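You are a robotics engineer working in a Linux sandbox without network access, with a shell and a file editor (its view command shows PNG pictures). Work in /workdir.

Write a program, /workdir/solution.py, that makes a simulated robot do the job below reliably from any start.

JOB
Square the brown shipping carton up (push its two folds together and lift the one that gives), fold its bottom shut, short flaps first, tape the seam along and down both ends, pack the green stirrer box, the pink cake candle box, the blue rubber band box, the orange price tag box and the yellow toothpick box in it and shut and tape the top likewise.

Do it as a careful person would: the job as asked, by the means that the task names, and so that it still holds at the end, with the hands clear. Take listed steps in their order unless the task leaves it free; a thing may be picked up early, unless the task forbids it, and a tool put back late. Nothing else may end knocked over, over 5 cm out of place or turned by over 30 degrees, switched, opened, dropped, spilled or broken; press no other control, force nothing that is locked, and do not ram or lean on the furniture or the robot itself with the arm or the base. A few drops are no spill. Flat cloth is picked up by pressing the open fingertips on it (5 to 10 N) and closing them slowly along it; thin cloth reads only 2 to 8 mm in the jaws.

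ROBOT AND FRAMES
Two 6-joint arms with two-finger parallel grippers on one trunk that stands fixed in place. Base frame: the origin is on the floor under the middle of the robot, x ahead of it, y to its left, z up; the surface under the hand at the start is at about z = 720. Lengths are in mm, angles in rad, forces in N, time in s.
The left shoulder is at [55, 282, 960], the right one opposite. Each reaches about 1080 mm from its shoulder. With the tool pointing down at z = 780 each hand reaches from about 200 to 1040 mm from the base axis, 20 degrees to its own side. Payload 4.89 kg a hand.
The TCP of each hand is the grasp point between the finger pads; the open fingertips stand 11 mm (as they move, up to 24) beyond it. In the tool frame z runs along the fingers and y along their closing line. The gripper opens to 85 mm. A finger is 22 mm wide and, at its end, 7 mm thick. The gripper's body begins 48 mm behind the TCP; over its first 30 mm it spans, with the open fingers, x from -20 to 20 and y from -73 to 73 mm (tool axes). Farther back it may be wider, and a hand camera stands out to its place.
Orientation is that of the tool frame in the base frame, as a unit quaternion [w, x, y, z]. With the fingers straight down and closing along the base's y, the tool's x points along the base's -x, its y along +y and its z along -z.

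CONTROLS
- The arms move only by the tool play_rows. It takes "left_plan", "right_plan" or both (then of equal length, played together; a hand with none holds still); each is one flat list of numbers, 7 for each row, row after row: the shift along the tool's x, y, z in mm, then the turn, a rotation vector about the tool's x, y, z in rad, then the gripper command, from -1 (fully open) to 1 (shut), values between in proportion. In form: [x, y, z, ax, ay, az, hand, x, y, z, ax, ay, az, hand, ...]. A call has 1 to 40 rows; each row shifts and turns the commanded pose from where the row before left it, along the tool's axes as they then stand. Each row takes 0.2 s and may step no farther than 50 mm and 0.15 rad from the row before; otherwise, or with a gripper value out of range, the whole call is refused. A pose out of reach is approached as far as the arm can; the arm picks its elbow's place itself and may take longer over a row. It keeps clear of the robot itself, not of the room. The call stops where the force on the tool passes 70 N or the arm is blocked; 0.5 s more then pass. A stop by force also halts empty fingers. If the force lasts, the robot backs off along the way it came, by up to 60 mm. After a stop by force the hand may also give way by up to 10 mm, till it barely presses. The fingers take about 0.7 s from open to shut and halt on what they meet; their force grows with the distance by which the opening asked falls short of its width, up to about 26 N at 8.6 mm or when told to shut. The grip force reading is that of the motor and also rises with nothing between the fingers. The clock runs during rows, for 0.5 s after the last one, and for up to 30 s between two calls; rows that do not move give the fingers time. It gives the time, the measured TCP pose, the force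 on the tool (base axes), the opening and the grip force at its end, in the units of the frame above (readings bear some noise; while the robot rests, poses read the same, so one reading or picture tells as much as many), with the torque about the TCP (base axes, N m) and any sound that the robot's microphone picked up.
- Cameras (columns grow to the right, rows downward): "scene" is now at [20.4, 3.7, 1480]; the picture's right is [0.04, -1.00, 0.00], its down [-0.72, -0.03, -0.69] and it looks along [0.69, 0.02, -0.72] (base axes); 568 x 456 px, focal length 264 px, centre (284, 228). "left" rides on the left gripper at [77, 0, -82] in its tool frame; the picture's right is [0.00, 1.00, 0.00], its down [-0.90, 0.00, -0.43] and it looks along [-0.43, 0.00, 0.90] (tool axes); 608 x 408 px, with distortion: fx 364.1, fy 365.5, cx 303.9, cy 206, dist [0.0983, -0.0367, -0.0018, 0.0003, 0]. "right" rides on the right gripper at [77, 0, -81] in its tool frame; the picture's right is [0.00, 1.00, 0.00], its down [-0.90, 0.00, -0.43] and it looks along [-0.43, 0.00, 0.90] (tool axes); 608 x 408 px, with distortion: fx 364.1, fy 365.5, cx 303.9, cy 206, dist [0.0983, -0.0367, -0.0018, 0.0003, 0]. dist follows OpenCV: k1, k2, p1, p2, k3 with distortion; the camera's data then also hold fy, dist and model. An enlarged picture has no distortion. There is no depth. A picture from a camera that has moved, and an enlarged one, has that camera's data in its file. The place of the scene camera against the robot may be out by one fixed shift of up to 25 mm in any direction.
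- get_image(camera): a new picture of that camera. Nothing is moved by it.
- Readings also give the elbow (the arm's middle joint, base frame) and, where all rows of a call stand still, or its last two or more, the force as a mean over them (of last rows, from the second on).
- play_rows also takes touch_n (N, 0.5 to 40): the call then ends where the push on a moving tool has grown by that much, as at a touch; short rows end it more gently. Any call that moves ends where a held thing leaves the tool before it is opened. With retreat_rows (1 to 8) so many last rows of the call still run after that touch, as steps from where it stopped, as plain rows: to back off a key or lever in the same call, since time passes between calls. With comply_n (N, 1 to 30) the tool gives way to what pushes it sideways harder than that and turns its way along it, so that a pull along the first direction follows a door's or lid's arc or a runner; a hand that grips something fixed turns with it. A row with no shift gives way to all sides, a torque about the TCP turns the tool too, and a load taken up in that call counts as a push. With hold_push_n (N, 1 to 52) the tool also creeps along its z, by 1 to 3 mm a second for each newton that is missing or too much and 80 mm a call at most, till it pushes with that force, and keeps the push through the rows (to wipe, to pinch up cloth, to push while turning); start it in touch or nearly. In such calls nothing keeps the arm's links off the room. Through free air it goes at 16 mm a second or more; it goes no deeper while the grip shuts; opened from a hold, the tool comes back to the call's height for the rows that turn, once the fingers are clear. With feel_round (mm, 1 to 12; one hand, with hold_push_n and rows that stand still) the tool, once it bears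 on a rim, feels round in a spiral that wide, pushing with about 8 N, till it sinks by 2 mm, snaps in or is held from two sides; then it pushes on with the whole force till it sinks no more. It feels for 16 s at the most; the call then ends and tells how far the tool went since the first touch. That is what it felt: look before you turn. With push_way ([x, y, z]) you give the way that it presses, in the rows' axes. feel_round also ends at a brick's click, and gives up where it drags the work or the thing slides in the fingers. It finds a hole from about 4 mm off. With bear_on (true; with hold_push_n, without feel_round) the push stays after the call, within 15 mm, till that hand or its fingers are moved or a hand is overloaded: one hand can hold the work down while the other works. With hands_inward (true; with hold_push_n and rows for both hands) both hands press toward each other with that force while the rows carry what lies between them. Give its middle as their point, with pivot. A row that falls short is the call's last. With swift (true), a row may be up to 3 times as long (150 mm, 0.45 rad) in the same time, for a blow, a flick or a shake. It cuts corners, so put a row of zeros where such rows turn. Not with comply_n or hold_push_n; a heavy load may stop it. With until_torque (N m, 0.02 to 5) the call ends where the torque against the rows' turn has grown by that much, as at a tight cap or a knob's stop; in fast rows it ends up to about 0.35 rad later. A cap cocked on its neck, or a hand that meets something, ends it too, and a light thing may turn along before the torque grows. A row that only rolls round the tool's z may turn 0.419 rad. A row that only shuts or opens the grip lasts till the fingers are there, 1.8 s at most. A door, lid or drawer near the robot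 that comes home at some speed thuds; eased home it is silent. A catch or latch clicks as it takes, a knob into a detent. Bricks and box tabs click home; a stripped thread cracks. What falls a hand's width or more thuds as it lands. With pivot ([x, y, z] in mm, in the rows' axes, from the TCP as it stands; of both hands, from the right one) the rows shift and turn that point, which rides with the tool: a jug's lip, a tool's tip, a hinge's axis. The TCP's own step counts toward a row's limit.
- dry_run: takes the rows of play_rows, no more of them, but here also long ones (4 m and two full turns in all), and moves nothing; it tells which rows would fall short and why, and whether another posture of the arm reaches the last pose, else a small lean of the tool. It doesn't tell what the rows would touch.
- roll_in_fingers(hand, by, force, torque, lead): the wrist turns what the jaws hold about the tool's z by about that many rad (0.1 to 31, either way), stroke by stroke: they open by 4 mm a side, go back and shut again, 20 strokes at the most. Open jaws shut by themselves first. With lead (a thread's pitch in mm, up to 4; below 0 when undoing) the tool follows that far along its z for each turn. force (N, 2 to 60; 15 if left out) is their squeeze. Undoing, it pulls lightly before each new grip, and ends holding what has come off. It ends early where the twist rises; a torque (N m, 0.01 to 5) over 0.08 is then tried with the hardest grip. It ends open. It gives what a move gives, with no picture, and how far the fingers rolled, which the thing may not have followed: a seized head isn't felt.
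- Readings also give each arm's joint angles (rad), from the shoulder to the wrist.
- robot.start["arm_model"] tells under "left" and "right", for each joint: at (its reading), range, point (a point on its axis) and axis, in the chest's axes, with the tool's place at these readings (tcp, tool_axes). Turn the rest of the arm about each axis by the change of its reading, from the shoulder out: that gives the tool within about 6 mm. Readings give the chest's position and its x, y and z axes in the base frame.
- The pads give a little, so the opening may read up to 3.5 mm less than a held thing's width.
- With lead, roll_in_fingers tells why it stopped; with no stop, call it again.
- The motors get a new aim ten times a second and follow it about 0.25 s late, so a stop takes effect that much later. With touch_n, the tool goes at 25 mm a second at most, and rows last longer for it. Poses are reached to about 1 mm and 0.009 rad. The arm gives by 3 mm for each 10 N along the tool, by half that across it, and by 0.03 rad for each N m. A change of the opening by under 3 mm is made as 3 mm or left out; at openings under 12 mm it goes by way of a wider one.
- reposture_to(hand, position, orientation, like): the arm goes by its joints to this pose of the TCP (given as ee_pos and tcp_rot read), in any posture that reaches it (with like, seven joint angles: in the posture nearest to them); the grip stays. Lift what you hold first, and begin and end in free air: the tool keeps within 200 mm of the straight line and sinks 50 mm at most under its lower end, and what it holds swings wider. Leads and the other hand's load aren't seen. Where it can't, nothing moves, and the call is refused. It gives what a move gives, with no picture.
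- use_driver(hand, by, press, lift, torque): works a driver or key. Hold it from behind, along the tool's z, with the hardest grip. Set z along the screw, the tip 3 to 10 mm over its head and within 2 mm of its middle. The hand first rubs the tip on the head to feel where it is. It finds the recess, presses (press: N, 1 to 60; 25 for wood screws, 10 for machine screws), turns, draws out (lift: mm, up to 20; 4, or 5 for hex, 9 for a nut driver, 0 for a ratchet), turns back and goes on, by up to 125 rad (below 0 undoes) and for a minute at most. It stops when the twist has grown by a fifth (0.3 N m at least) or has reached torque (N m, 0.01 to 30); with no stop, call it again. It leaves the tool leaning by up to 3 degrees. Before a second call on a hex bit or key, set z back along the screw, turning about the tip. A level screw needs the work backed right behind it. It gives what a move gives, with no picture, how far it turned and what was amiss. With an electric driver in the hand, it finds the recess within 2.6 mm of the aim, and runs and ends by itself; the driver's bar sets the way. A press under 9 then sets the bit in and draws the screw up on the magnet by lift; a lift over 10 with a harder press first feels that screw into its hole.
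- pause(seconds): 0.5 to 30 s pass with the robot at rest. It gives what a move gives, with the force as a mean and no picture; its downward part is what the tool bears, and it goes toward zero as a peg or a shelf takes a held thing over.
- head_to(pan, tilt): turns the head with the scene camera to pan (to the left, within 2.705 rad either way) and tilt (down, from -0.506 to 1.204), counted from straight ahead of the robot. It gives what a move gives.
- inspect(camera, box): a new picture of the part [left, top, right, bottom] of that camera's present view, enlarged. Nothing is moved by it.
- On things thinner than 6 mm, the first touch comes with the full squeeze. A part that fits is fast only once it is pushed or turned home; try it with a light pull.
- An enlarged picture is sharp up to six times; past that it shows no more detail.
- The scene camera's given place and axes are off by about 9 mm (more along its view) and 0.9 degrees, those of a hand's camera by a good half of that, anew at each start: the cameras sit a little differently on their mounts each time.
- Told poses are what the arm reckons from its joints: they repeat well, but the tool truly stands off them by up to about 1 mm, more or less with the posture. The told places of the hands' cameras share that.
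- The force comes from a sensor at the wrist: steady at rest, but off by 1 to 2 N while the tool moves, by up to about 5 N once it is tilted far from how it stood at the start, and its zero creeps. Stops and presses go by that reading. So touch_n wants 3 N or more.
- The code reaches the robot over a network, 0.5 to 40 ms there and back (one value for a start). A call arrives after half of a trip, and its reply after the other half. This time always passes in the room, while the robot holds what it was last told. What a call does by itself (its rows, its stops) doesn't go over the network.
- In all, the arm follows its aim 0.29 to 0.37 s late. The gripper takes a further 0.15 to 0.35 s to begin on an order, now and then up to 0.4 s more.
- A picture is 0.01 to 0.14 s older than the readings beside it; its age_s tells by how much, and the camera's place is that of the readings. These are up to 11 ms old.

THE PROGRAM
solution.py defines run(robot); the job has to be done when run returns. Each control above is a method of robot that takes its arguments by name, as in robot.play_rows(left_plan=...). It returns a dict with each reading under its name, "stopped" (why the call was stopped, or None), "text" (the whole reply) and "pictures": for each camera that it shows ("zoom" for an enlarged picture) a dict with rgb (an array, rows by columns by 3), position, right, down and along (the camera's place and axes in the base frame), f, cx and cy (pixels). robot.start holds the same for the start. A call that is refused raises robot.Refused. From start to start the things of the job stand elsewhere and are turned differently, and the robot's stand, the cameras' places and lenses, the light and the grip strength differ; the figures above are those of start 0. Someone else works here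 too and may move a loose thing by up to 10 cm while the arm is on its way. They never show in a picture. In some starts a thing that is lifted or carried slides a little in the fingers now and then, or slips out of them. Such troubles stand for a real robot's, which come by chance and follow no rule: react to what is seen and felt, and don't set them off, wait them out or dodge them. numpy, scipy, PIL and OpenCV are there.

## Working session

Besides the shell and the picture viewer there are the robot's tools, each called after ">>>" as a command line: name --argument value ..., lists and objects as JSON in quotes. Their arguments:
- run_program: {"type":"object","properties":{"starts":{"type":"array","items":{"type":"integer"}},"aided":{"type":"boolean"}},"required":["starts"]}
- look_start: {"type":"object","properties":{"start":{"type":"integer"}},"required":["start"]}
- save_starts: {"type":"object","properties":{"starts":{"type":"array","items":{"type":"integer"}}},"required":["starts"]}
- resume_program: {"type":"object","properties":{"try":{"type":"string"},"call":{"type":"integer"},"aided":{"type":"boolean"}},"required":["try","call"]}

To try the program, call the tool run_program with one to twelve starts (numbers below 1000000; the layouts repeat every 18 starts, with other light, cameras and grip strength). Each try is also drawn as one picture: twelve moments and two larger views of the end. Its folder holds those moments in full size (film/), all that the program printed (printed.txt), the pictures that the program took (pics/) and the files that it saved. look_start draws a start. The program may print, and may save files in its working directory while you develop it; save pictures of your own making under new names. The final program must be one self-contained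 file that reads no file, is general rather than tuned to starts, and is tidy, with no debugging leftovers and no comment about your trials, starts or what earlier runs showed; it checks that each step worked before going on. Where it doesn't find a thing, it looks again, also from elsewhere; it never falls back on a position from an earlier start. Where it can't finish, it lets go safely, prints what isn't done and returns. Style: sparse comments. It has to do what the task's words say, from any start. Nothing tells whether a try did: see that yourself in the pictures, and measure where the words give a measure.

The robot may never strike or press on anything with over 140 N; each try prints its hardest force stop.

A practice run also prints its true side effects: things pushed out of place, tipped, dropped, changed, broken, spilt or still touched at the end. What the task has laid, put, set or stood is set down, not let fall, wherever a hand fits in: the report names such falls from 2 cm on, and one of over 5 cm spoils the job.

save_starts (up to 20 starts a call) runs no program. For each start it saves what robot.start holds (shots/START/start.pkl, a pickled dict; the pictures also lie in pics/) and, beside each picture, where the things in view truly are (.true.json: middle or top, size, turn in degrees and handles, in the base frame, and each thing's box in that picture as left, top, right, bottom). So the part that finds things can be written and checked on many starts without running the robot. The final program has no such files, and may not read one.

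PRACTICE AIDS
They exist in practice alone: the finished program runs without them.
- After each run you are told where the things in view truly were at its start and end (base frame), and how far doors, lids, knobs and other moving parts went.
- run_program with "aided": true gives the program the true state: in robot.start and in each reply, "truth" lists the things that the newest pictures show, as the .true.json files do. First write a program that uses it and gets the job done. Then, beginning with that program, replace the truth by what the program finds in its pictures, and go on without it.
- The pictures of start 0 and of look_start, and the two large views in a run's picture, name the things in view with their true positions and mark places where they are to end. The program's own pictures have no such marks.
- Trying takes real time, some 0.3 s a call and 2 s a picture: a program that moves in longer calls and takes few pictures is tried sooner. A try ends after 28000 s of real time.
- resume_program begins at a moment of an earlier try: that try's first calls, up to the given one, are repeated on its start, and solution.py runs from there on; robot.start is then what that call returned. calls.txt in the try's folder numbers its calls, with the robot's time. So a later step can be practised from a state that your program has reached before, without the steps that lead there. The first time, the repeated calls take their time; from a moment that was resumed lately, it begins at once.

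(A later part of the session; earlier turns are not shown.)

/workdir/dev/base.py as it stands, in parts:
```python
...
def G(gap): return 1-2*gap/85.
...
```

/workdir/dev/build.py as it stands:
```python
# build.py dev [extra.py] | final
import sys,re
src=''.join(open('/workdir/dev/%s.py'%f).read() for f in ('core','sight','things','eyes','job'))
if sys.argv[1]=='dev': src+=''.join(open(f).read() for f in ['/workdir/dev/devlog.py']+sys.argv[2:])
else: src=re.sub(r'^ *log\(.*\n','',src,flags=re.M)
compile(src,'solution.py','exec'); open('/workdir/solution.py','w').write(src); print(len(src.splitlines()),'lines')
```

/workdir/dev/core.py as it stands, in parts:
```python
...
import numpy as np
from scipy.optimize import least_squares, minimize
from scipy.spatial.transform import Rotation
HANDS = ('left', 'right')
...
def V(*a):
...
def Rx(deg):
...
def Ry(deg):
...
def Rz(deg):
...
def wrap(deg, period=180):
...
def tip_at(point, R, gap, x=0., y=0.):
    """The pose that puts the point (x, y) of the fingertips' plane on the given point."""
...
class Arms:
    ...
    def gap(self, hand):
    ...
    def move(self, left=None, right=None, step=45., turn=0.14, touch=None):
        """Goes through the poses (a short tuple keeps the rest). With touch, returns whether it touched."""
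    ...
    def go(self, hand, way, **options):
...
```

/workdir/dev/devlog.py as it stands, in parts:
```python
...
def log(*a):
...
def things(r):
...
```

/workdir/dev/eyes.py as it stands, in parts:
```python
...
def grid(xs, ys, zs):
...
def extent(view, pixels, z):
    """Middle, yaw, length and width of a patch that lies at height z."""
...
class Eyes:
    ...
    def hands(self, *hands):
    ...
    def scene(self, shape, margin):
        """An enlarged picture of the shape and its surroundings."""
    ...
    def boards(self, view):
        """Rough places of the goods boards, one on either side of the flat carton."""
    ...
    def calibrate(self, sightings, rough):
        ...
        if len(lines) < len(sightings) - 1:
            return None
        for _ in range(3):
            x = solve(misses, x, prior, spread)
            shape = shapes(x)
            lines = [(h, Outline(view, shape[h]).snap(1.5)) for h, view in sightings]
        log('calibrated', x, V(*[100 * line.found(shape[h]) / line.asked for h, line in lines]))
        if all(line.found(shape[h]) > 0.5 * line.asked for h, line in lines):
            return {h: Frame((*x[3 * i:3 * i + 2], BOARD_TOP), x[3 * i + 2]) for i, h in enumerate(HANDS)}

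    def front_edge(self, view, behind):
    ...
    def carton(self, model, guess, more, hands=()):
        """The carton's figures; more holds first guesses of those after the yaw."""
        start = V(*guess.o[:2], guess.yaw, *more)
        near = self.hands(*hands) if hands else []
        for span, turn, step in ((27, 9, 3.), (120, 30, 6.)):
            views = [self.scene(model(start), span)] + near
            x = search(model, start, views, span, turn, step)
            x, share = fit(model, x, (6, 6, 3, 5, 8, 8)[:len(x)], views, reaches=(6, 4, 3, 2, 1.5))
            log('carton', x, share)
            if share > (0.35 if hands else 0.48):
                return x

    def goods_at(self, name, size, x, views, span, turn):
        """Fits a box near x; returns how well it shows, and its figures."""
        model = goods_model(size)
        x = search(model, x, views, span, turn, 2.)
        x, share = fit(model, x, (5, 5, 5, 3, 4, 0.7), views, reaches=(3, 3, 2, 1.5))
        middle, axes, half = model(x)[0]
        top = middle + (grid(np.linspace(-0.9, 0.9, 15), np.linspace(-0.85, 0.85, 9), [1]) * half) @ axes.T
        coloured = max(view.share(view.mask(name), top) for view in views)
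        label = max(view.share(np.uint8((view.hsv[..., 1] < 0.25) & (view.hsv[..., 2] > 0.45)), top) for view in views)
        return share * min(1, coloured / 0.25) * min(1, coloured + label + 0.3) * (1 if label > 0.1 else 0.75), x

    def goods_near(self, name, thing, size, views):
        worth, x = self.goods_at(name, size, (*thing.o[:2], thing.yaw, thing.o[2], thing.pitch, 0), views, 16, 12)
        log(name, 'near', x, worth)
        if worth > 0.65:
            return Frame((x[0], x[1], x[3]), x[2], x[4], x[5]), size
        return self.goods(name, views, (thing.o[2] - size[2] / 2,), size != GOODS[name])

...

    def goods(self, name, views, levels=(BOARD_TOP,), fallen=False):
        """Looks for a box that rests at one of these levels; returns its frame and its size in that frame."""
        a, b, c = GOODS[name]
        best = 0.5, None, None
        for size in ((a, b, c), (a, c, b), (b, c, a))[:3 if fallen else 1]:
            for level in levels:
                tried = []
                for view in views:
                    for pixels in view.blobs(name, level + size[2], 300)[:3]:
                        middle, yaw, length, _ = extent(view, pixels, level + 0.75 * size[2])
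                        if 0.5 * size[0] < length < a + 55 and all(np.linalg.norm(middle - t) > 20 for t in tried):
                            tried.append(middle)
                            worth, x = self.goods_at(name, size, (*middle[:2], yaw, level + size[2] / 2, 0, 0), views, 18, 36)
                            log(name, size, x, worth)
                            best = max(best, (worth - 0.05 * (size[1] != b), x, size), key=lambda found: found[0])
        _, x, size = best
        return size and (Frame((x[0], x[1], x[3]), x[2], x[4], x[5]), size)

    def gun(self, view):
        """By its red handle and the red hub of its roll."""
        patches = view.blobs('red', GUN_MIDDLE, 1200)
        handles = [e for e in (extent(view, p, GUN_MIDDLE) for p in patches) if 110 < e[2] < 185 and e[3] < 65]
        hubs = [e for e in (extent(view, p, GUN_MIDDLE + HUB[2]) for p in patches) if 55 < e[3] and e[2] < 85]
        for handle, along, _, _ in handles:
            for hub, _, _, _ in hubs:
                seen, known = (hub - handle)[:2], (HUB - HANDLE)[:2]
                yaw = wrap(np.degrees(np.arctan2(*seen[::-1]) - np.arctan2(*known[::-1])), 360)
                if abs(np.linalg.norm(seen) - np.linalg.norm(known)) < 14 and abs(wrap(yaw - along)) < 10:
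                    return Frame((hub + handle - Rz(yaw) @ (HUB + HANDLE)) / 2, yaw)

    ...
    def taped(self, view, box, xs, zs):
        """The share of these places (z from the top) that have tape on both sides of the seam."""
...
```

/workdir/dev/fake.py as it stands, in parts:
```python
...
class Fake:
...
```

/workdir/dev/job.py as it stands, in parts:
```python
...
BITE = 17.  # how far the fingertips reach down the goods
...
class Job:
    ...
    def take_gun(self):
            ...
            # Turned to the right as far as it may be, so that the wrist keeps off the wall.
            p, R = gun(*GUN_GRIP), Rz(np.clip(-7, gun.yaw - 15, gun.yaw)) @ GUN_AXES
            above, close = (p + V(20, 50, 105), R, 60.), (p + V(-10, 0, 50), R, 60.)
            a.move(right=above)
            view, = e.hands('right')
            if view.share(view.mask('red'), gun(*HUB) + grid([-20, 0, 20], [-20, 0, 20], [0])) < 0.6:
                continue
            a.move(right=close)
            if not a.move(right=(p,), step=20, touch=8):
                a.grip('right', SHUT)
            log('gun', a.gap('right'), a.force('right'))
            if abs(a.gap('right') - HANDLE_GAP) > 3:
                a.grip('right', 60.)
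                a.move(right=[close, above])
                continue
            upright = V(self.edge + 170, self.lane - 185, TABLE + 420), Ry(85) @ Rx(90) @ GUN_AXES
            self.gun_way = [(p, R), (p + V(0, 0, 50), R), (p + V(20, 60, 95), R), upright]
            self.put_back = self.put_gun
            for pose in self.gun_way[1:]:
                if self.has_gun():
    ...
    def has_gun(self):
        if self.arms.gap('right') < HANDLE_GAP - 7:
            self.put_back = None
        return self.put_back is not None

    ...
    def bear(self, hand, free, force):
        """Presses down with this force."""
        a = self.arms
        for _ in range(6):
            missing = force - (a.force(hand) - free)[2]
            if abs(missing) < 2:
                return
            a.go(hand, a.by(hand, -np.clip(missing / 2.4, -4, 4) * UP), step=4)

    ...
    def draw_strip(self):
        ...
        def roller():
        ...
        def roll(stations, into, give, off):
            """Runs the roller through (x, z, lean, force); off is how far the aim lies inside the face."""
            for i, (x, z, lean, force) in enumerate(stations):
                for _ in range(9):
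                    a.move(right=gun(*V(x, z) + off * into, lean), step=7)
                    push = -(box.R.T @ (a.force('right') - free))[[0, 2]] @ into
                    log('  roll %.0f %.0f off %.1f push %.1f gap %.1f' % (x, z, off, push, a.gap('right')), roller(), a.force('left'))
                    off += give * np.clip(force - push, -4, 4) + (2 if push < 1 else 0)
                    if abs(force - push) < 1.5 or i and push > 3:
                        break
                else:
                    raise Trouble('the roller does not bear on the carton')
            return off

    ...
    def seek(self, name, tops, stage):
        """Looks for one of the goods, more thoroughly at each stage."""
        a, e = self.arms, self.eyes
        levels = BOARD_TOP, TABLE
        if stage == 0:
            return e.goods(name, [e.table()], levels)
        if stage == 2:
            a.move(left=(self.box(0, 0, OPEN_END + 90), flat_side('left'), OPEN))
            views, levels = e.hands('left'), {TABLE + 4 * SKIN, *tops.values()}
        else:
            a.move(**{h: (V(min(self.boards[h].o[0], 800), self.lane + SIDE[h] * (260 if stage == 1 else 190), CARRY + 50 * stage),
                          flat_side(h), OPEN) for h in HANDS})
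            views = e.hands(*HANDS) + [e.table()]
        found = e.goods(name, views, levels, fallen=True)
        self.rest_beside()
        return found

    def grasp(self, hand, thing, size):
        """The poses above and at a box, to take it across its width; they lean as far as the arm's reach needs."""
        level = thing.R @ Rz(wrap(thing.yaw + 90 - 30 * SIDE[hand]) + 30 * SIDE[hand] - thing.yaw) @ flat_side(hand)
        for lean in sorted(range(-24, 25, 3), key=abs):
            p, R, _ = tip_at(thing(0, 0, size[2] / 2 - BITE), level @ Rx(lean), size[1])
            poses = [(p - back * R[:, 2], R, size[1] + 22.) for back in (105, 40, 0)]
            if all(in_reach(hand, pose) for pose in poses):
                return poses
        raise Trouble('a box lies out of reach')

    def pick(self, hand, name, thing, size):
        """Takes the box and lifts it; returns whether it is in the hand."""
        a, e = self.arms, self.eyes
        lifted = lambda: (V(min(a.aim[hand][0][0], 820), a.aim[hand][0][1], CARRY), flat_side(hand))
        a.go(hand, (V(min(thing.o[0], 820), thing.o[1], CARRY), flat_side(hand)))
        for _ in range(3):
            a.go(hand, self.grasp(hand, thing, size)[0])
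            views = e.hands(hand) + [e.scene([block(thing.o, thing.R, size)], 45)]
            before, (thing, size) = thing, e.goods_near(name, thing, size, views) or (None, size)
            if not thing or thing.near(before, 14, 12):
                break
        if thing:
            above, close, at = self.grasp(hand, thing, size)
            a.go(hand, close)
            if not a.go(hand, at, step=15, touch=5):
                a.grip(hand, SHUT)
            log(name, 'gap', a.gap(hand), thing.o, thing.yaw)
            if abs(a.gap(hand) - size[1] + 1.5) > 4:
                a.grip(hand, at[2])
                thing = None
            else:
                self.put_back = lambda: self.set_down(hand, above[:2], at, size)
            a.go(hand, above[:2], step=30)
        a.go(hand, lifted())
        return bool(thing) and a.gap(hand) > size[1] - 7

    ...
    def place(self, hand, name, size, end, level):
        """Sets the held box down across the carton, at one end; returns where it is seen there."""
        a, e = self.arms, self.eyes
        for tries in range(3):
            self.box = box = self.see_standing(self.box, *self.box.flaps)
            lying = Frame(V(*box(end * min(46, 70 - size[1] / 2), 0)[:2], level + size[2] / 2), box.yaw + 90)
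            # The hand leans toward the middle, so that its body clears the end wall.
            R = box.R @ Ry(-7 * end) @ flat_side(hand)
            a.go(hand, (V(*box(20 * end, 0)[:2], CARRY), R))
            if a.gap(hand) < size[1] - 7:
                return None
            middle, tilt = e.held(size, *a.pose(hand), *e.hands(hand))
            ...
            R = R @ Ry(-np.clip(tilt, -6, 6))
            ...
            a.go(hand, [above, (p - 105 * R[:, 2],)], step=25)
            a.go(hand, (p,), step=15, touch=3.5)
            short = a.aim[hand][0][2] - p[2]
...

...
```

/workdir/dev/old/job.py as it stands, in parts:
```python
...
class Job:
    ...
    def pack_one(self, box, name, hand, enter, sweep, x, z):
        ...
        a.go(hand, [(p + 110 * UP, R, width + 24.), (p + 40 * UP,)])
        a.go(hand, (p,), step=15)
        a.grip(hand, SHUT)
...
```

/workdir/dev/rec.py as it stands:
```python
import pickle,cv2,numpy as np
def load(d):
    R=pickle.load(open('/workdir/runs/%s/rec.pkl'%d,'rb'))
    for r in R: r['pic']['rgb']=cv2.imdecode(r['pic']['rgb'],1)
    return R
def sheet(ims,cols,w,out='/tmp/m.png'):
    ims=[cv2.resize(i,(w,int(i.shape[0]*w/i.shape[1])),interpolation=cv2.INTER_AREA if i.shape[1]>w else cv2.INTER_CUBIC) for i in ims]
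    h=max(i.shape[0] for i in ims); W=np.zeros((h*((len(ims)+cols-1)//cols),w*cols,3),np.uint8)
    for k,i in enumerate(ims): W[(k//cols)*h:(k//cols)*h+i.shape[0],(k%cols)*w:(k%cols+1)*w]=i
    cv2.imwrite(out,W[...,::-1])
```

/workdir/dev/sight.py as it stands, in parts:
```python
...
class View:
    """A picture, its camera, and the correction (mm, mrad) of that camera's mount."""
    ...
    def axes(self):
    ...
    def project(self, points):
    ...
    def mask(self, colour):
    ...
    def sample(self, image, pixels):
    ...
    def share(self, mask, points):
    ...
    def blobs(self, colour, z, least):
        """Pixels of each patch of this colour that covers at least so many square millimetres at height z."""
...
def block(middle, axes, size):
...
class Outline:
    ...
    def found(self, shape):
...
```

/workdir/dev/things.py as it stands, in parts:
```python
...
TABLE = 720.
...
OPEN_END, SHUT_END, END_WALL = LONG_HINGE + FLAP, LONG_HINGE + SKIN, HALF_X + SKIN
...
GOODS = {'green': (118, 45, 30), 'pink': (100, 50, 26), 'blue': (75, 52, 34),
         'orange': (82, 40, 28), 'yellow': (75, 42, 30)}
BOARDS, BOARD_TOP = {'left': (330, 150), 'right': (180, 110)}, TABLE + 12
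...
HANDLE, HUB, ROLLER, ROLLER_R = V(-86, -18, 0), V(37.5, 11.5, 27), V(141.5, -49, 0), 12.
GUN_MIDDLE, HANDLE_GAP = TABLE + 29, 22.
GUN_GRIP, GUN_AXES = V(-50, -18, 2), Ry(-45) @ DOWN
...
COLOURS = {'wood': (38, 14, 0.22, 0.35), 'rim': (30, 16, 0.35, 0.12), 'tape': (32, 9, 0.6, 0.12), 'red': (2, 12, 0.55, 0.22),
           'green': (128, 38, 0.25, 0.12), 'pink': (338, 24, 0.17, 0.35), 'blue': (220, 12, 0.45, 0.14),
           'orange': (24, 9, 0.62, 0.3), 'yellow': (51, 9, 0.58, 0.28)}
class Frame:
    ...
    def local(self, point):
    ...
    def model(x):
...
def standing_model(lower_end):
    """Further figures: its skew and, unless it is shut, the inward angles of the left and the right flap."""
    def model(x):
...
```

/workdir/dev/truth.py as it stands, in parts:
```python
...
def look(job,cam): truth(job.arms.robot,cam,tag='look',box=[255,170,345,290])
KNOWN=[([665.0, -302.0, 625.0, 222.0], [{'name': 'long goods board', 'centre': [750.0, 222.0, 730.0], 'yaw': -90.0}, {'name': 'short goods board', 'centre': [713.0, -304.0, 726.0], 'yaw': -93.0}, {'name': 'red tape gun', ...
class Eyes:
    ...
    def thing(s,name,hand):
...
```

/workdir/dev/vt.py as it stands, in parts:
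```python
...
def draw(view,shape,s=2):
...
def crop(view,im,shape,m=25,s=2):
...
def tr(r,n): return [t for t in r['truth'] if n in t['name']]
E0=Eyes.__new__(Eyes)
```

View /tmp/m.png

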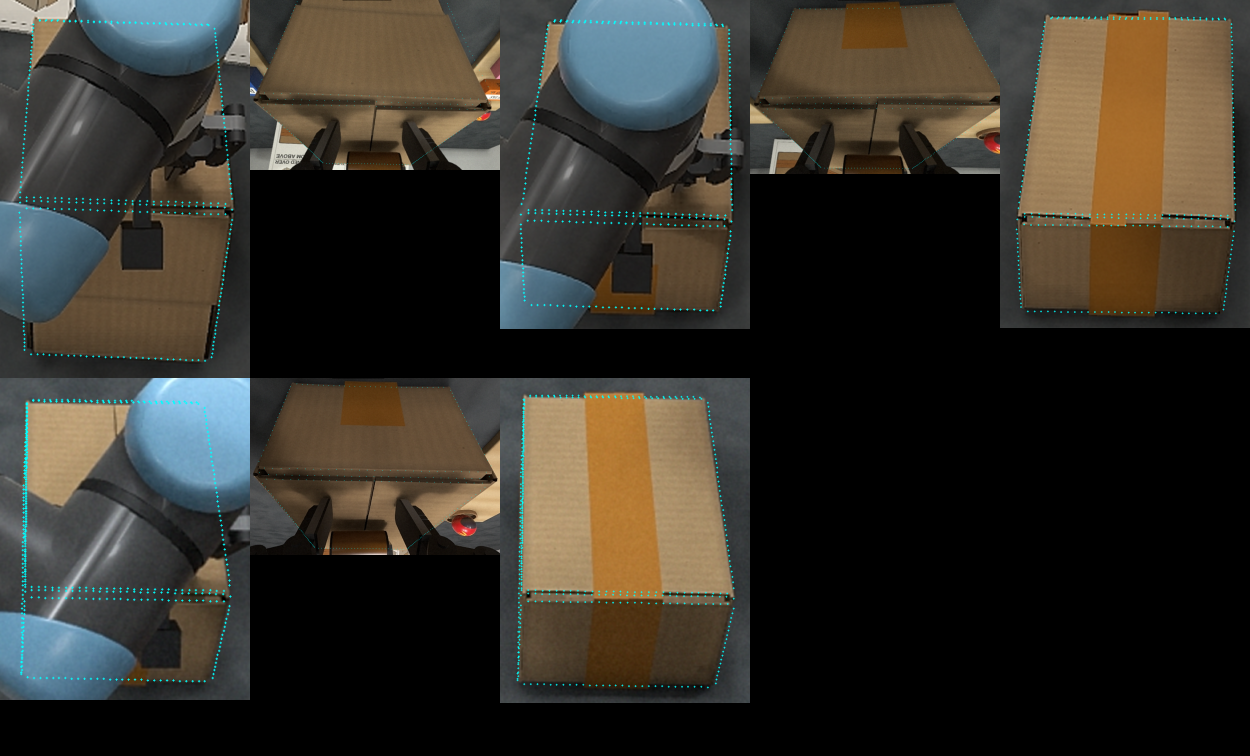

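```bash
cd /workdir; cat > /tmp/t.py <<'E'
exec(open('/workdir/dev/vt.py').read())
F=pickle.load(open('/tmp/fix.pkl','rb'))
ims=[]
for d in F:
    R=load(d); fix=F[d]; print('==',d,len(R))
    VW=lambda i:View(R[i]['pic'],fix[R[i]['cam']])
    for i,r in enumerate(R):
        if r['tag']=='gun' and r['cam']=='left':
            p,Q=R[i-1]['poses']['right']; axes=Q@GUN_AXES.T; E0.scene=lambda *a:VW(i-1)
            place=p+axes@(ROLLER-GUN_GRIP); print(i,place,E0.roller(place,axes))
            v=VW(i-1); im=v.picture['rgb'].copy(); u=v.project(place); cv2.circle(im,tuple(int(k) for k in u),2,(0,255,255),-1); ims.append(im[max(0,int(u[1])-120):int(u[1])+60,max(0,int(u[0])-90):int(u[0])+90])
        if r['tag']=='look':
            z=OPEN_END if i<50 else SHUT_END; E0.scene=lambda *a:VW(i)
            x=E0.carton(standing_model(z),Frame((*{'027_start0':(690,-50),'027_start4':(750,-118),'027_start15':(690,-118)}[d],0),0),(0,))
            if x is not None:
                box=Frame((x[0],x[1],TABLE+z),x[2]); print(E0.taped(VW(i),box,range(-98,99,7),[0]),E0.taped(VW(i),box,[-END_WALL],range(-40,-7,4)))
        if r['tag'] in GOODS:
            n=r['tag']; t=[t for k in (i,i-1,i-2,0) for t in tr(R[k],n+' ') if 'box' in t['name']][0]
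            t0=time.time(); f=E0.goods_near(n,Frame(V(*t['centre'])+V(8,-4,-9),t['yaw']+3),GOODS[n],[VW(i)]); print(n,f and f[0].o-t['centre'],f and wrap(f[0].yaw-t['yaw']),'%.1fs'%(time.time()-t0))
sheet(ims,6,180)
E
python3 /tmp/t.py
```

```text
== 027_start0 82
    roller 1.35 -8.00 0.94
39 [ 705.6 -179.4  946.6] [ 1.4 -8. ]
    carton [694.3 -52.   -1.   -3.3] 0.78
    tape 44444444444444444444444444444
    tape 444444444
1.0 1.0
    green near [623.1 221.  -91.5 745.1  -0.4  -0.3] 0.99
green [-1.9 -1.  -1.9] 0.5464881833467103 0.7s
    pink near [707.7 221.1 -85.8 741.9  -0.1  -3.5] 1.00
pink [-2.3 -0.9 -3.1] 0.19302771807183206 0.5s
    blue near [ 756.3 -302.5  -96.3  742.8    4.5    1. ] 0.63
    blue (75, 52, 34) [ 755.7 -304.9   83.5  747.     1.    -1.3] 0.62
blue [ 0.7  1.1 -2. ] -0.540760040388875 1.8s
    orange near [791.5 221.9 -92.3 745.9  -0.2   2.3] 0.95
orange [-0.5 -0.1 -0.1] 0.7265409819058419 0.6s
    yellow near [ 662.6 -297.2  -90.6  739.     6.9   -4.6] 1.00
yellow [-2.4  4.8 -8. ] -0.6246045903451147 0.8s
    roller 1.35 -7.00 0.94
79 [ 705.6 -179.   946.8] [ 1.3 -7. ]
    carton [678.7 -48.6  -4.1   3.6] 0.74
    tape 44444444444444444444444444444
    tape 444444444
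1.0 1.0
== 027_start4 81
    roller 0.00 -2.00 0.68
39 [ 790.3 -247.6  946.5] [ 0. -2.]
    carton [ 743.7 -115.9   -1.9   -1.9] 0.72
    tape 44444444444444444444444444444
    tape 444444444
1.0 1.0
    green near [709.1 123.1 -93.4 744.9  -1.5  -0.7] 0.93
green [ 0.1  0.1 -2.1] 0.5873320442274661 0.3s
    pink near [794.1 118.5 -88.1 740.8  -3.7  -2.9] 0.95
pink [ 0.1 -1.5 -4.2] -0.0608540697488138 0.3s
    blue near [ 830.2 -398.5  -96.2  748.2   -0.6    0.8] 0.45
    blue (75, 52, 34) [ 830.2 -398.5   83.7  748.2    0.6   -0.8] 0.45
blue None None 0.7s
    orange near [ 875.7   70.7 -115.2  745.3   -0.7    0.1] 0.98
orange [ 0.7 -0.3 -0.7] -0.2215781019483245 0.3s
    yellow near [ 736.3 -391.5  -90.1  739.6    7.1   -5.3] 1.00
yellow [-2.7  4.5 -7.4] -1.0915188525713546 0.3s
    roller 6.46 8.00 0.95
79 [ 793.3 -245.7  943. ] [6.5 8. ]
== 027_start15 82
    roller -0.69 2.00 0.67
39 [ 704.6 -246.   946.8] [-0.7  2. ]
    carton [ 692.3 -118.9   -0.6    1.2] 0.63
    tape 44444444444444444444444444444
    tape 444444444
1.0 1.0
    green near [ 607.7  152.1 -103.6  747.5   -1.6   -0. ] 1.00
green [-1.3  0.1  0.5] 0.4416046210789659 0.3s
    pink near [705.  112.3 -88.2 742.5   0.2  -2.2] 1.00
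pink [-2.  -0.7 -2.5] -0.24383351898413252 0.4s
    blue near [ 745.6 -399.1  -96.1  747.    -0.3    0.8] 0.61
    blue (75, 52, 34) [ 745.6 -399.1   83.9  747.     0.3   -0.8] 0.61
blue [ 0.6  2.9 -2. ] -1.0971109700535635 1.3s
    orange near [788.  109.9 -94.9 747.6   0.1   1.4] 0.94
orange [-1.  -0.1  1.6] 0.07071180457629112 0.6s
    yellow near [ 652.1 -392.3  -90.   739.1    7.9   -4.6] 1.00
yellow [-2.9  5.7 -7.9] -0.9906312304391918 0.3s
    roller 1.38 0.50 0.95
79 [ 703.3 -246.   945.5] [1.4 0.5]
    carton [ 684.1 -115.1   -1.9    0.9] 0.66
    tape 44444444444444444444444444444
    tape 444444444
1.0 1.0
```

```bash
cd /workdir; cat > /tmp/t.py <<'E'
exec(open('/workdir/dev/vt.py').read())
F=pickle.load(open('/tmp/fix.pkl','rb'))
ims=[]
for d in F:
    R=load(d); fix=F[d]; print('==',d,len(R))
    VW=lambda i:View(R[i]['pic'],fix[R[i]['cam']])
    for i,r in enumerate(R):
        if r['tag'] in ('blue','yellow'):
            n=r['tag']; t=[t for k in (i,i-1,i-2,0) for t in tr(R[k],n+' ') if 'box' in t['name']][0]
            f=E0.goods_near(n,Frame(V(*t['centre'])+V(8,-4,-9),t['yaw']+3),GOODS[n],[VW(i),VW(0)]); print(n,f and f[0].o-t['centre'],f and wrap(f[0].yaw-t['yaw']))
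            v=VW(i); sh=[block(V(*t['centre']),Rz(t['yaw']),GOODS[n])]
            ims.append(crop(v,draw(v,sh),sh))
            top=V(*t['centre'])+(grid(np.linspace(-0.9, 0.9, 15), np.linspace(-0.85, 0.85, 9), [1])*sh[0][2])@sh[0][1].T
            h=v.sample(v.hsv,v.project(top)[None])[0]; print(v.share(v.mask(n),top),np.percentile(h*[1,100,100],[10,30,50,70,90],axis=0).T)
sheet(ims,6,200)
E
python3 /tmp/t.py
```

```text
== 027_start0 82
    blue near [ 756.2 -304.4  -96.8  738.    -2.2    0.5] 0.73
blue [  1.2   1.6 -11. ] -0.7891705047941144
0.1681062 [[ 40.1  45.2 220.5 222.8 224.4]
 [  6.   10.4  19.7  32.1  60.1]
 [ 42.4  47.7  55.3  62.3  73.4]]
    yellow near [ 662.8 -299.5  -89.6  738.4   -0.5   -3.6] 0.72
yellow [-2.2  2.5 -8.6] 0.40229823907894513
0.40154803 [[40.1 43.4 45.2 46.2 47. ]
 [ 8.2 12.1 50.3 63.7 71.4]
 [59.4 69.2 71.2 74.5 82.1]]
== 027_start4 81
    blue near [ 830.3 -398.3  -96.3  745.1   -0.8   -0.2] 0.75
blue [ 2.3  1.7 -3.9] -1.3048535281695592
0.14328703 [[ 91.5 128.  215.2 219.9 220.9]
 [  2.2   3.6  18.7  29.2  55.7]
 [ 64.9  71.5  82.3  93.   99.8]]
    yellow near [ 736.9 -392.   -90.6  742.4    8.    -4.8] 0.70
yellow [-2.1  4.  -4.6] -1.6209603303728102
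0.36680412 [[49.4 49.9 50.7 68.8 99.9]
 [ 3.   7.1 50.8 62.6 69.9]
 [74.1 82.1 83.9 88.6 93.7]]
== 027_start15 82
    blue near [ 745.5 -399.3  -96.1  748.    -0.3    0.7] 0.83
blue [ 0.5  2.7 -1. ] -1.103018371625481
0.16527778 [[ 53.7 195.4 221.9 223.2 224.9]
 [  1.3   2.8  22.1  30.5  59.2]
 [ 59.   65.7  74.2  84.8  91.7]]
    yellow near [ 652.6 -394.6  -88.8  741.2    0.8   -4.2] 0.69
yellow [-2.4  3.4 -5.8] 0.2307460495037219
0.33005643 [[ 46.7  47.9  48.5  49.8 183.1]
 [  0.9   2.6  39.8  60.   68. ]
 [ 76.   84.8  86.5  90.1  94.6]]
```

View /tmp/m.png

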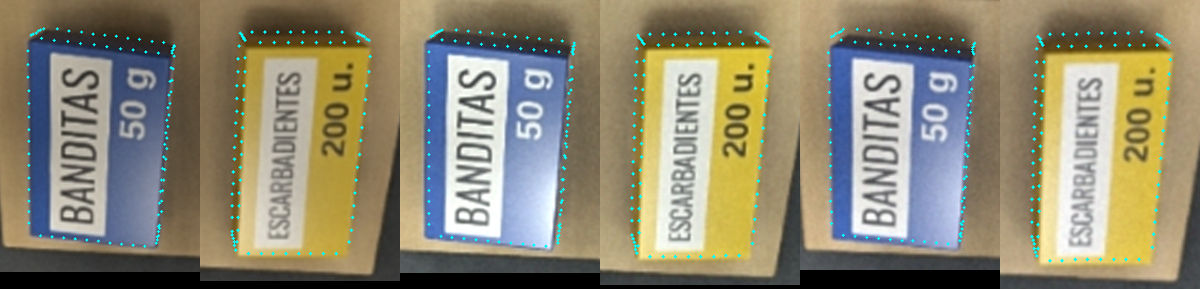

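```bash
cd /workdir; python3 - <<'E'
import re
def sub(f,a,b):
    s=open(f).read(); assert s.count(a)==1,(f,a,s.count(a)); open(f,'w').write(s.replace(a,b))
sub('dev/things.py',"'blue': (220, 12, 0.45, 0.14)","'blue': (221, 12, 0.3, 0.14)")
sub('dev/eyes.py',"(5, 5, 5, 3, 4, 0.7)","(5, 5, 5, 0.5, 1, 0.1)")
sub('dev/eyes.py',"""            return {h: Frame((*x[3 * i:3 * i + 2], BOARD_TOP), x[3 * i + 2]) for i, h in enumerate(HANDS)}
""","""            self.seen_boards = {h: Frame((*x[3 * i:3 * i + 2], BOARD_TOP), x[3 * i + 2]) for i, h in enumerate(HANDS)}
            return self.seen_boards

    def floor(self, point):
        on_board = any(np.all(2 * abs(board.local(point)[:2]) < BOARDS[h]) for h, board in self.seen_boards.items())
        return BOARD_TOP if on_board else TABLE
""")
sub('dev/eyes.py',"""best = max(best, (worth - 0.05 * (size[1] != b), x, size), key=lambda found: found[0])""",
"""worth -= 0.05 * (size[1] != b) + 0.08 * (level != self.floor(middle))
                            best = max(best, (worth, x, size), key=lambda found: found[0])""")
sub('dev/eyes.py',"""        near = self.hands(*hands) if hands else []
        for span, turn, step in ((27, 9, 3.), (120, 30, 6.)):
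            views = [self.scene(model(start), span)] + near
""","""        near = hands and self.hands(*hands)
        for span, turn, step in ((27, 9, 3.), (120, 30, 6.)):
            views = near or [self.scene(model(start), span)]
""")
E
ls shots; ls shots/3/pics; cat > /tmp/t.py <<'E'
exec(open('/workdir/dev/vt.py').read())
F=pickle.load(open('/tmp/fix.pkl','rb'))
ims=[]
for d in F:
    R=load(d); fix=F[d]; print('==',d,len(R))
    VW=lambda i:View(R[i]['pic'],fix[R[i]['cam']])
    E0.seen_boards={h:Frame((*x[:2],BOARD_TOP),x[2]) for h,x in E0.boards(VW(0)).items()}
    for i,r in enumerate(R):
        if r['tag'] in GOODS:
            n=r['tag']; t=[t for k in (i,i-1,i-2,0) for t in tr(R[k],n+' ') if 'box' in t['name']][0]
            lg=log; log=lambda *a:0
            g=E0.goods(n,[VW(0)],(BOARD_TOP,TABLE)); log=lg
            f=E0.goods_near(n,g[0],GOODS[n],[VW(i)]); print(n,g[0].o-t['centre'],f and f[0].o-t['centre'],f and round(wrap(f[0].yaw-t['yaw']),1))
E
python3 /tmp/t.py
```

```text
0
1
10
11
12
13
14
15
16
17
2
3
4
5
6
7
8
9
000_left.json
000_left.png
000_left.true.json
000_right.json
000_right.png
000_right.true.json
000_scene.json
000_scene.png
000_scene.true.json
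== 027_start0 82
    green near [623.5 221.2 -91.6 746.1  -0.1  -0. ] 0.99
green [-0.1 -0.2 -0.1] [-1.5 -0.8 -0.9] 0.4
    pink near [708.3 221.4 -86.  743.4   0.4  -0.1] 0.84
pink [0.6 0.5 0. ] [-1.7 -0.6 -1.6] 0.0
    blue near [ 744.5 -292.1   -6.9  749.     0.7    0. ] 0.28
    blue (75, 52, 34) [ 755.4 -305.    83.5  748.2    1.    -0.1] 1.00
blue [-8.8 13.  -0. ] [ 0.4  1.  -0.8] -0.5
    orange near [791.3 222.   87.6 746.    0.   -0.1] 0.90
orange [1.7 1.1 0. ] [-0.7 -0.  -0. ] 0.6
    yellow near [ 664.7 -300.4  -89.6  746.    -0.6   -0. ] 0.86
yellow [ 0.9 -0.1  0. ] [-0.3  1.6 -1. ] 0.4
== 027_start4 81
    green near [709.6 123.2  86.4 746.1   1.2   0. ] 0.93
green [ 2.6  0.3 -0. ] [ 0.6  0.2 -0.9] 0.4
    pink near [794.9 119.8 -88.5 744.5   0.1  -0.1] 0.87
pink [1.5 1.  0. ] [ 0.9 -0.2 -0.5] -0.5
    blue near [ 830.  -398.6   83.8  748.8    0.5   -0. ] 1.00
blue [ 2.8  0.6 -0.1] [ 2.   1.4 -0.2] -1.2
    orange near [875.6  70.9  64.9 745.9   0.5  -0. ] 0.97
orange [ 1.5  0.4 -0. ] [ 0.6 -0.1 -0.1] -0.1
    yellow near [ 738.  -391.9   90.   742.6   -6.9    0. ] 0.93
yellow [1.3 0.5 0. ] [-1.   4.1 -4.4] -1.0
== 027_start15 82
    green near [607.6 152.1  76.4 747.2   1.5   0. ] 1.00
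green [ 1.5  0.3 -0.1] [-1.4  0.1  0.2] 0.4
    pink near [705.4 112.5 -88.4 743.8   0.6  -0.1] 0.98
pink [ 0.5  0.8 -0. ] [-1.6 -0.5 -1.2] -0.4
    blue near [ 745.4 -399.3   84.   748.1    0.2   -0. ] 1.00
blue [ 1.3  1.3 -0.1] [ 0.4  2.7 -0.9] -1.0
    orange near [788.3 109.6  85.2 746.1  -0.1  -0. ] 0.95
orange [0.8 0.6 0. ] [-0.7 -0.4  0.1] 0.2
    yellow near [ 654.4 -395.7   91.   746.6   -0.1    0. ] 0.86
yellow [ 1.2  1.1 -0. ] [-0.6  2.3 -0.4] -0.0
```

```bash
cd /workdir; cat > dev/sub.py <<'E'
def sub(f,a,b):
    f='/workdir/dev/'+f+'.py'; s=open(f).read(); assert s.count(a)==1,(f,a[:60],s.count(a)); open(f,'w').write(s.replace(a,b))
E
python3 - <<'E'
exec(open('/workdir/dev/sub.py').read())
s=open('/workdir/dev/eyes.py').read()
a=s.index("    def goods(self"); b=s.index("    def gun(self")
new='''    def goods(self, name, views, levels=(BOARD_TOP, TABLE), fallen=False):
        """Looks for a box that rests at one of these levels; returns its frame and its size in that frame."""
        a, b, c = GOODS[name]
        best = 0.5, None, None
        for size, level in product(((a, b, c), (a, c, b), (b, c, a))[:3 if fallen else 1], levels):
            tried = []
            for middle, yaw, length, width in (extent(view, pixels, level + 0.75 * size[2])
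                                               for view in views for pixels in view.blobs(name, level + size[2], 300)[:3]):
                if 0.5 * size[0] < length < a + 55 and all(np.linalg.norm(middle - t) > 20 for t in tried):
                    tried.append(middle)
                    for turn in (0, 90)[:1 + (width > 0.7 * length)]:
                        worth, x = self.goods_at(name, size, (*middle[:2], yaw + turn, level + size[2] / 2, 0, 0), views, 18, 36)
                        worth -= 0.05 * (size[1] != b) + 0.08 * (level != self.floor(middle))
                        log(name, size, x, worth)
                        best = max(best, (worth, x, size), key=lambda found: found[0])
        _, x, size = best
        return size and (Frame((x[0], x[1], x[3]), x[2], x[4], x[5]), size)

'''
open('/workdir/dev/eyes.py','w').write(s[:a]+new+s[b:])
sub('core',"import re\n","import re\nfrom itertools import product\n")
sub('core',"import least_squares, minimize","import least_squares")
sub('eyes',"views, (thing.o[2] - size[2] / 2,), size != GOODS[name])","views, {thing.o[2] - size[2] / 2}, size != GOODS[name])")
sub('job',"""        levels = BOARD_TOP, TABLE
        if stage == 0:
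            return e.goods(name, [e.table()], levels)
""","""        levels = BOARD_TOP, TABLE
        if stage == 0:
            return e.goods(name, [e.table()])
""")
E
sed -i 's/for middle, yaw, length, width in/for middle, yaw, length, width in/; s/\[:1 + (width > 0.7 \* length)\]/[:2 if width > 0.7 * length else 1]/' dev/eyes.py
cat > dev/check.py <<'E'
exec(open('/workdir/dev/fake.py').read())
src=''.join(open('/workdir/dev/%s.py'%f).read() for f in ('core','sight','things','eyes','job'))
src=src.replace('if abs(force - push) < 1.5 or i and push > 3','if 1').replace('off += give','off += 0*give').replace('(2 if push < 1 else 0)','0').replace('abs(missing) < 2','1')
src=src.replace("if not a.move(right=(p,), step=20, touch=8)","if not a.move(right=(p,), step=20)").replace("if not a.go(hand, at, step=15, touch=5)","if not a.go(hand, at, step=15)").replace("a.go(hand, (p,), step=15, touch=3.5)","a.go(hand, (p,), step=15)")
src=src.replace("abs(a.gap('right') - HANDLE_GAP) > 3","0").replace("self.arms.gap('right') < HANDLE_GAP - 7","0").replace("abs(a.gap(hand) - size[1] + 1.5) > 4","0").replace("a.gap(hand) > size[1] - 7","1").replace("a.gap(hand) < size[1] - 7","0")
for n in map(int,sys.argv[1:]):
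    F=Fake(n); T={}
    for f in glob.glob('/workdir/shots/%d/pics/*.true.json'%n):
        for t in json.load(open(f))['things']: T[t['name']]=t
    M={}; exec(compile(src,'job','exec'),M); Fr=M['Frame']
    g=[t for k,t in T.items() if 'green' in k][0]
    T.setdefault('long goods board',{'centre':[g['centre'][0]+125,g['centre'][1],730],'yaw':-90})
    sh=T['short goods board']['centre']
    T.setdefault('red tape gun',{'centre':[sh[0]+50,sh[1]-170,749],'yaw':6})
    F.edge=T['long goods board']['centre'][0]-199; F.wall=T['red tape gun']['centre'][1]-205
    fr=lambda k,z=None,dy=0:Fr((*T[k]['centre'][:2],z or T[k]['centre'][2]),M['wrap'](T[k]['yaw']+dy))
    class Vw:
        def share(s,*a): return 1
        def mask(s,*a): return 1
    class Ey:
        def __init__(s,*a): s.n=0
        def table(s): return Vw()
        def scene(s,*a): return Vw()
        def hands(s,*h): return [Vw() for _ in h]
        def boards(s,v): return {h:np.array([*f.o[:2],f.yaw]) for h,f in s.calibrate().items()}
        def calibrate(s,*a): return {'left':fr('long goods board',732,90),'right':fr('short goods board',732,90)}
        def front_edge(s,*a): return F.edge
        def gun(s,v): return fr('red tape gun')
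        def flat(s):
            s.n+=1; b=s.calibrate()['right']
            if s.n<3: f=fr('brown shipping carton',720,90); return Fr(f(0,-70),f.yaw)
            return Fr((b(-90,55)[0]+12,max(b(-90,55)[1],b(50,55)[1])+179,720),0)
        def carton(s,model,guess,more,hands=()): return np.array([*guess.o[:2],guess.yaw,*more])
        def roller(s,*a): return np.zeros(2)
        def taped(s,*a): return 1
        def goods(s,name,*a,**k): return fr([k for k in T if name+' ' in k and 'box' in k][0]),M['GOODS'][name]
        def goods_near(s,name,thing,size,v): return thing,size
        def held(s,size,*a): return np.array([0,0,M['reach'](size[1])+size[2]/2-17]),0
    M['Eyes']=Ey; M['note']=lambda *a:''; M['log']=lambda *a:None
    M['print']=lambda *x:print(*x) if 'packed' not in x[0] else None
    M['run'](F); G={}
    for (kind,h,fn),v in F.bad.items():
        k=(fn.split(':')[0],kind,h[0]); 
        if k not in G or v<G[k][0]: G[k]=(v,fn.split(':')[1])
    print(('== %d edge %d t %.0f: '%(n,F.edge,F.t)+'; '.join('%s:%s %s %s %.3g'%(k[0],v[1],k[1],k[2],v[0]) for k,v in G.items()))[:620])
E
python3 dev/build.py dev; time python3 dev/check.py 0 1 4
```

```text
1366 lines
== 0 edge 551 t 403: 
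Stopped, because a box lies out of reach. Not done: pack the goods, shut the top, tape the top.
== 1 edge 648 t 264: 
== 4 edge 635 t 405: 
real	0m12.340s
user	0m9.167s
sys	0m0.140s
```

```bash
cd /workdir; python3 - <<'E'
import json,glob
for n in range(18):
    T={}
    for f in glob.glob('/workdir/shots/%d/pics/*.true.json'%n):
        for t in json.load(open(f))['things']: T[t['name']]=t
    print(n,' '.join('%s(%d,%d,%d)'%(k[:2] if 'box' in k else k[:5],*t['centre'][:2],(t['yaw']+180)%180-90) for k,t in T.items() if ('box' in k or 'board' in k or 'gun' in k)))
E
```

```text
0 gr(625,222,-2) pi(710,222,4) bl(755,-306,-6) or(792,222,-3) ye(665,-302,0) long (750,222,0) short(713,-304,-3)
1 gr(722,189,-5) pi(807,184,1) bl(836,-373,-10) or(950,115,-88) ye(747,-362,-4) short(795,-368,-7) red t(843,-517,-87)
2 gr(623,222,-4) pi(708,219,2) bl(718,-304,-1) or(862,269,87) ye(628,-307,5) short(676,-306,2) red t(760,-473,-80) long (748,217,-2)
3 gr(618,225,-6) pi(702,219,0) bl(711,-306,3) or(809,297,34) ye(622,-316,9) short(670,-311,6) long (742,217,-4) red t(753,-475,-80)
4 gr(709,123,-4) pi(794,120,2) bl(828,-400,-5) or(875,71,-25) ye(739,-396,1) short(787,-398,-2) red t(849,-576,-86) long (834,118,-2)
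5 gr(675,222,-2) pi(760,222,4) bl(753,-305,-6) or(842,222,-3) ye(663,-301,0) long (800,222,0) short(711,-303,-3)
6 gr(615,234,19) pi(697,256,4) bl(747,-319,0) or(774,188,-3) ye(657,-324,6) long (752,211,4) short(705,-321,3)
7 gr(668,237,-5) pi(753,232,1) bl(789,-304,4) or(826,173,21) ye(699,-315,10) short(747,-309,7) long (793,229,-3)
8 gr(661,172,-5) pi(745,168,1) bl(816,-357,-7) or(826,216,23) ye(726,-352,-1) short(774,-355,-4)
9 gr(713,224,-6) pi(810,222,4) bl(827,-320,-7) or(897,172,-38) ye(737,-314,-1) long (850,222,0) short(785,-317,-4)
10 gr(626,227,-3) pi(711,225,3) bl(735,-312,-2) or(793,223,-4) ye(645,-313,4) long (751,224,-1) short(693,-313,1)
11 gr(672,233,-9) pi(756,223,-3) bl(810,-313,-10) or(861,296,-3) ye(721,-302,-4) long (796,218,-7) short(768,-308,-7)
12 gr(708,220,-21) pi(810,222,4) bl(845,-316,-1) or(898,199,36) ye(755,-320,5) short(803,-318,2)
13 gr(725,222,-2) pi(810,222,4) bl(840,-330,-5) or(897,265,10) ye(750,-327,1) long (850,222,0) short(798,-329,-2)
14 gr(611,241,14) pi(710,222,4) bl(759,-325,-9) or(792,222,-3) ye(670,-315,-3) short(717,-320,-6) long (750,222,0) red t(748,-485,-82)
15 gr(609,152,-14) pi(707,113,2) bl(745,-402,-5) or(789,110,-5) ye(655,-398,1) short(703,-401,-2) long (747,112,-2) red t(760,-573,-80)
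16 gr(662,178,-4) pi(747,176,2) bl(764,-378,-5) or(829,174,-5) ye(674,-376,1) short(722,-377,-2) long (787,175,-2) red t(804,-539,-80)
17 gr(673,216,0) pi(758,218,6) bl(805,-317,-2) or(840,221,-1) ye(715,-319,4) long (798,220,2) short(763,-318,1)
```

```bash
cd /workdir; python3 - <<'E'
exec(open('/workdir/dev/sub.py').read())
sub('job',"""        for lean in sorted(range(-24, 25, 3), key=abs):
            p, R, _ = tip_at(thing(0, 0, size[2] / 2 - BITE), level @ Rx(lean), size[1])
""","""        for about_x, about_y in sorted(product(range(-24, 25, 3), repeat=2), key=np.linalg.norm):
            p, R, _ = tip_at(thing(0, 0, size[2] / 2 - BITE), level @ Rx(about_x) @ Ry(about_y), size[1])
""")
E
python3 dev/build.py dev; time python3 dev/check.py $(seq 0 17)
```

```text
1366 lines
== 0 edge 551 t 403: 
== 1 edge 648 t 408: 
== 2 edge 549 t 409: take_gun:1039 wall r 125; draw_strip:1152 shelf r 8.66; put_gun:1069 wall r 125
== 3 edge 543 t 406: draw_strip:1152 shelf r 9.29
== 4 edge 635 t 405: 
== 5 edge 601 t 404: 
== 6 edge 553 t 404: 
== 7 edge 594 t 404: Traceback (most recent call last):
  File "/workdir/dev/check.py", line 41, in <module>
    M['run'](F); G={}
    ~~~~~~~~^^^
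  File "job", line 1316, in run
  File "job", line 795, in square_up
  File "job", line 776, in lay_out
  File "job", line 763, in see_flat
  File "/workdir/dev/check.py", line 31, in flat
    if s.n<3: f=fr('brown shipping carton',720,90); return Fr(f(0,-70),f.yaw)
                ~~^^^^^^^^^^^^^^^^^^^^^^^^^^^^^^^^
  File "/workdir/dev/check.py", line 16, in <lambda>
    fr=lambda k,z=None,dy=0:Fr((*T[k]['centre'][:2],z or T[k]['centre'][2]),M['wrap'](T[k]['yaw']+dy))
                                 ~^^^
KeyError: 'brown shipping carton'

real	0m33.967s
user	0m25.956s
sys	0m0.241s
```

```bash
cd /workdir; sed -i "s|    T.setdefault('red tape gun'|    T.setdefault('brown shipping carton',{'centre':[sh[0]+30,sh[1]+330,730],'yaw':-90})\n    T.setdefault('red tape gun'|" dev/check.py; time python3 dev/check.py $(seq 8 17)
```

```text
== 8 edge 587 t 406: 
== 9 edge 651 t 405: draw_strip:1135 stretch r 0.292
== 10 edge 552 t 404: 
== 11 edge 597 t 405: 
== 12 edge 634 t 405: 
== 13 edge 651 t 404: draw_strip:1135 stretch r 0.309
== 14 edge 551 t 404: 
== 15 edge 548 t 405: draw_strip:1155 limit q3 r 0.143
== 16 edge 588 t 405: 
== 17 edge 599 t 404: 
real	0m43.258s
user	0m33.681s
sys	0m0.208s
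```

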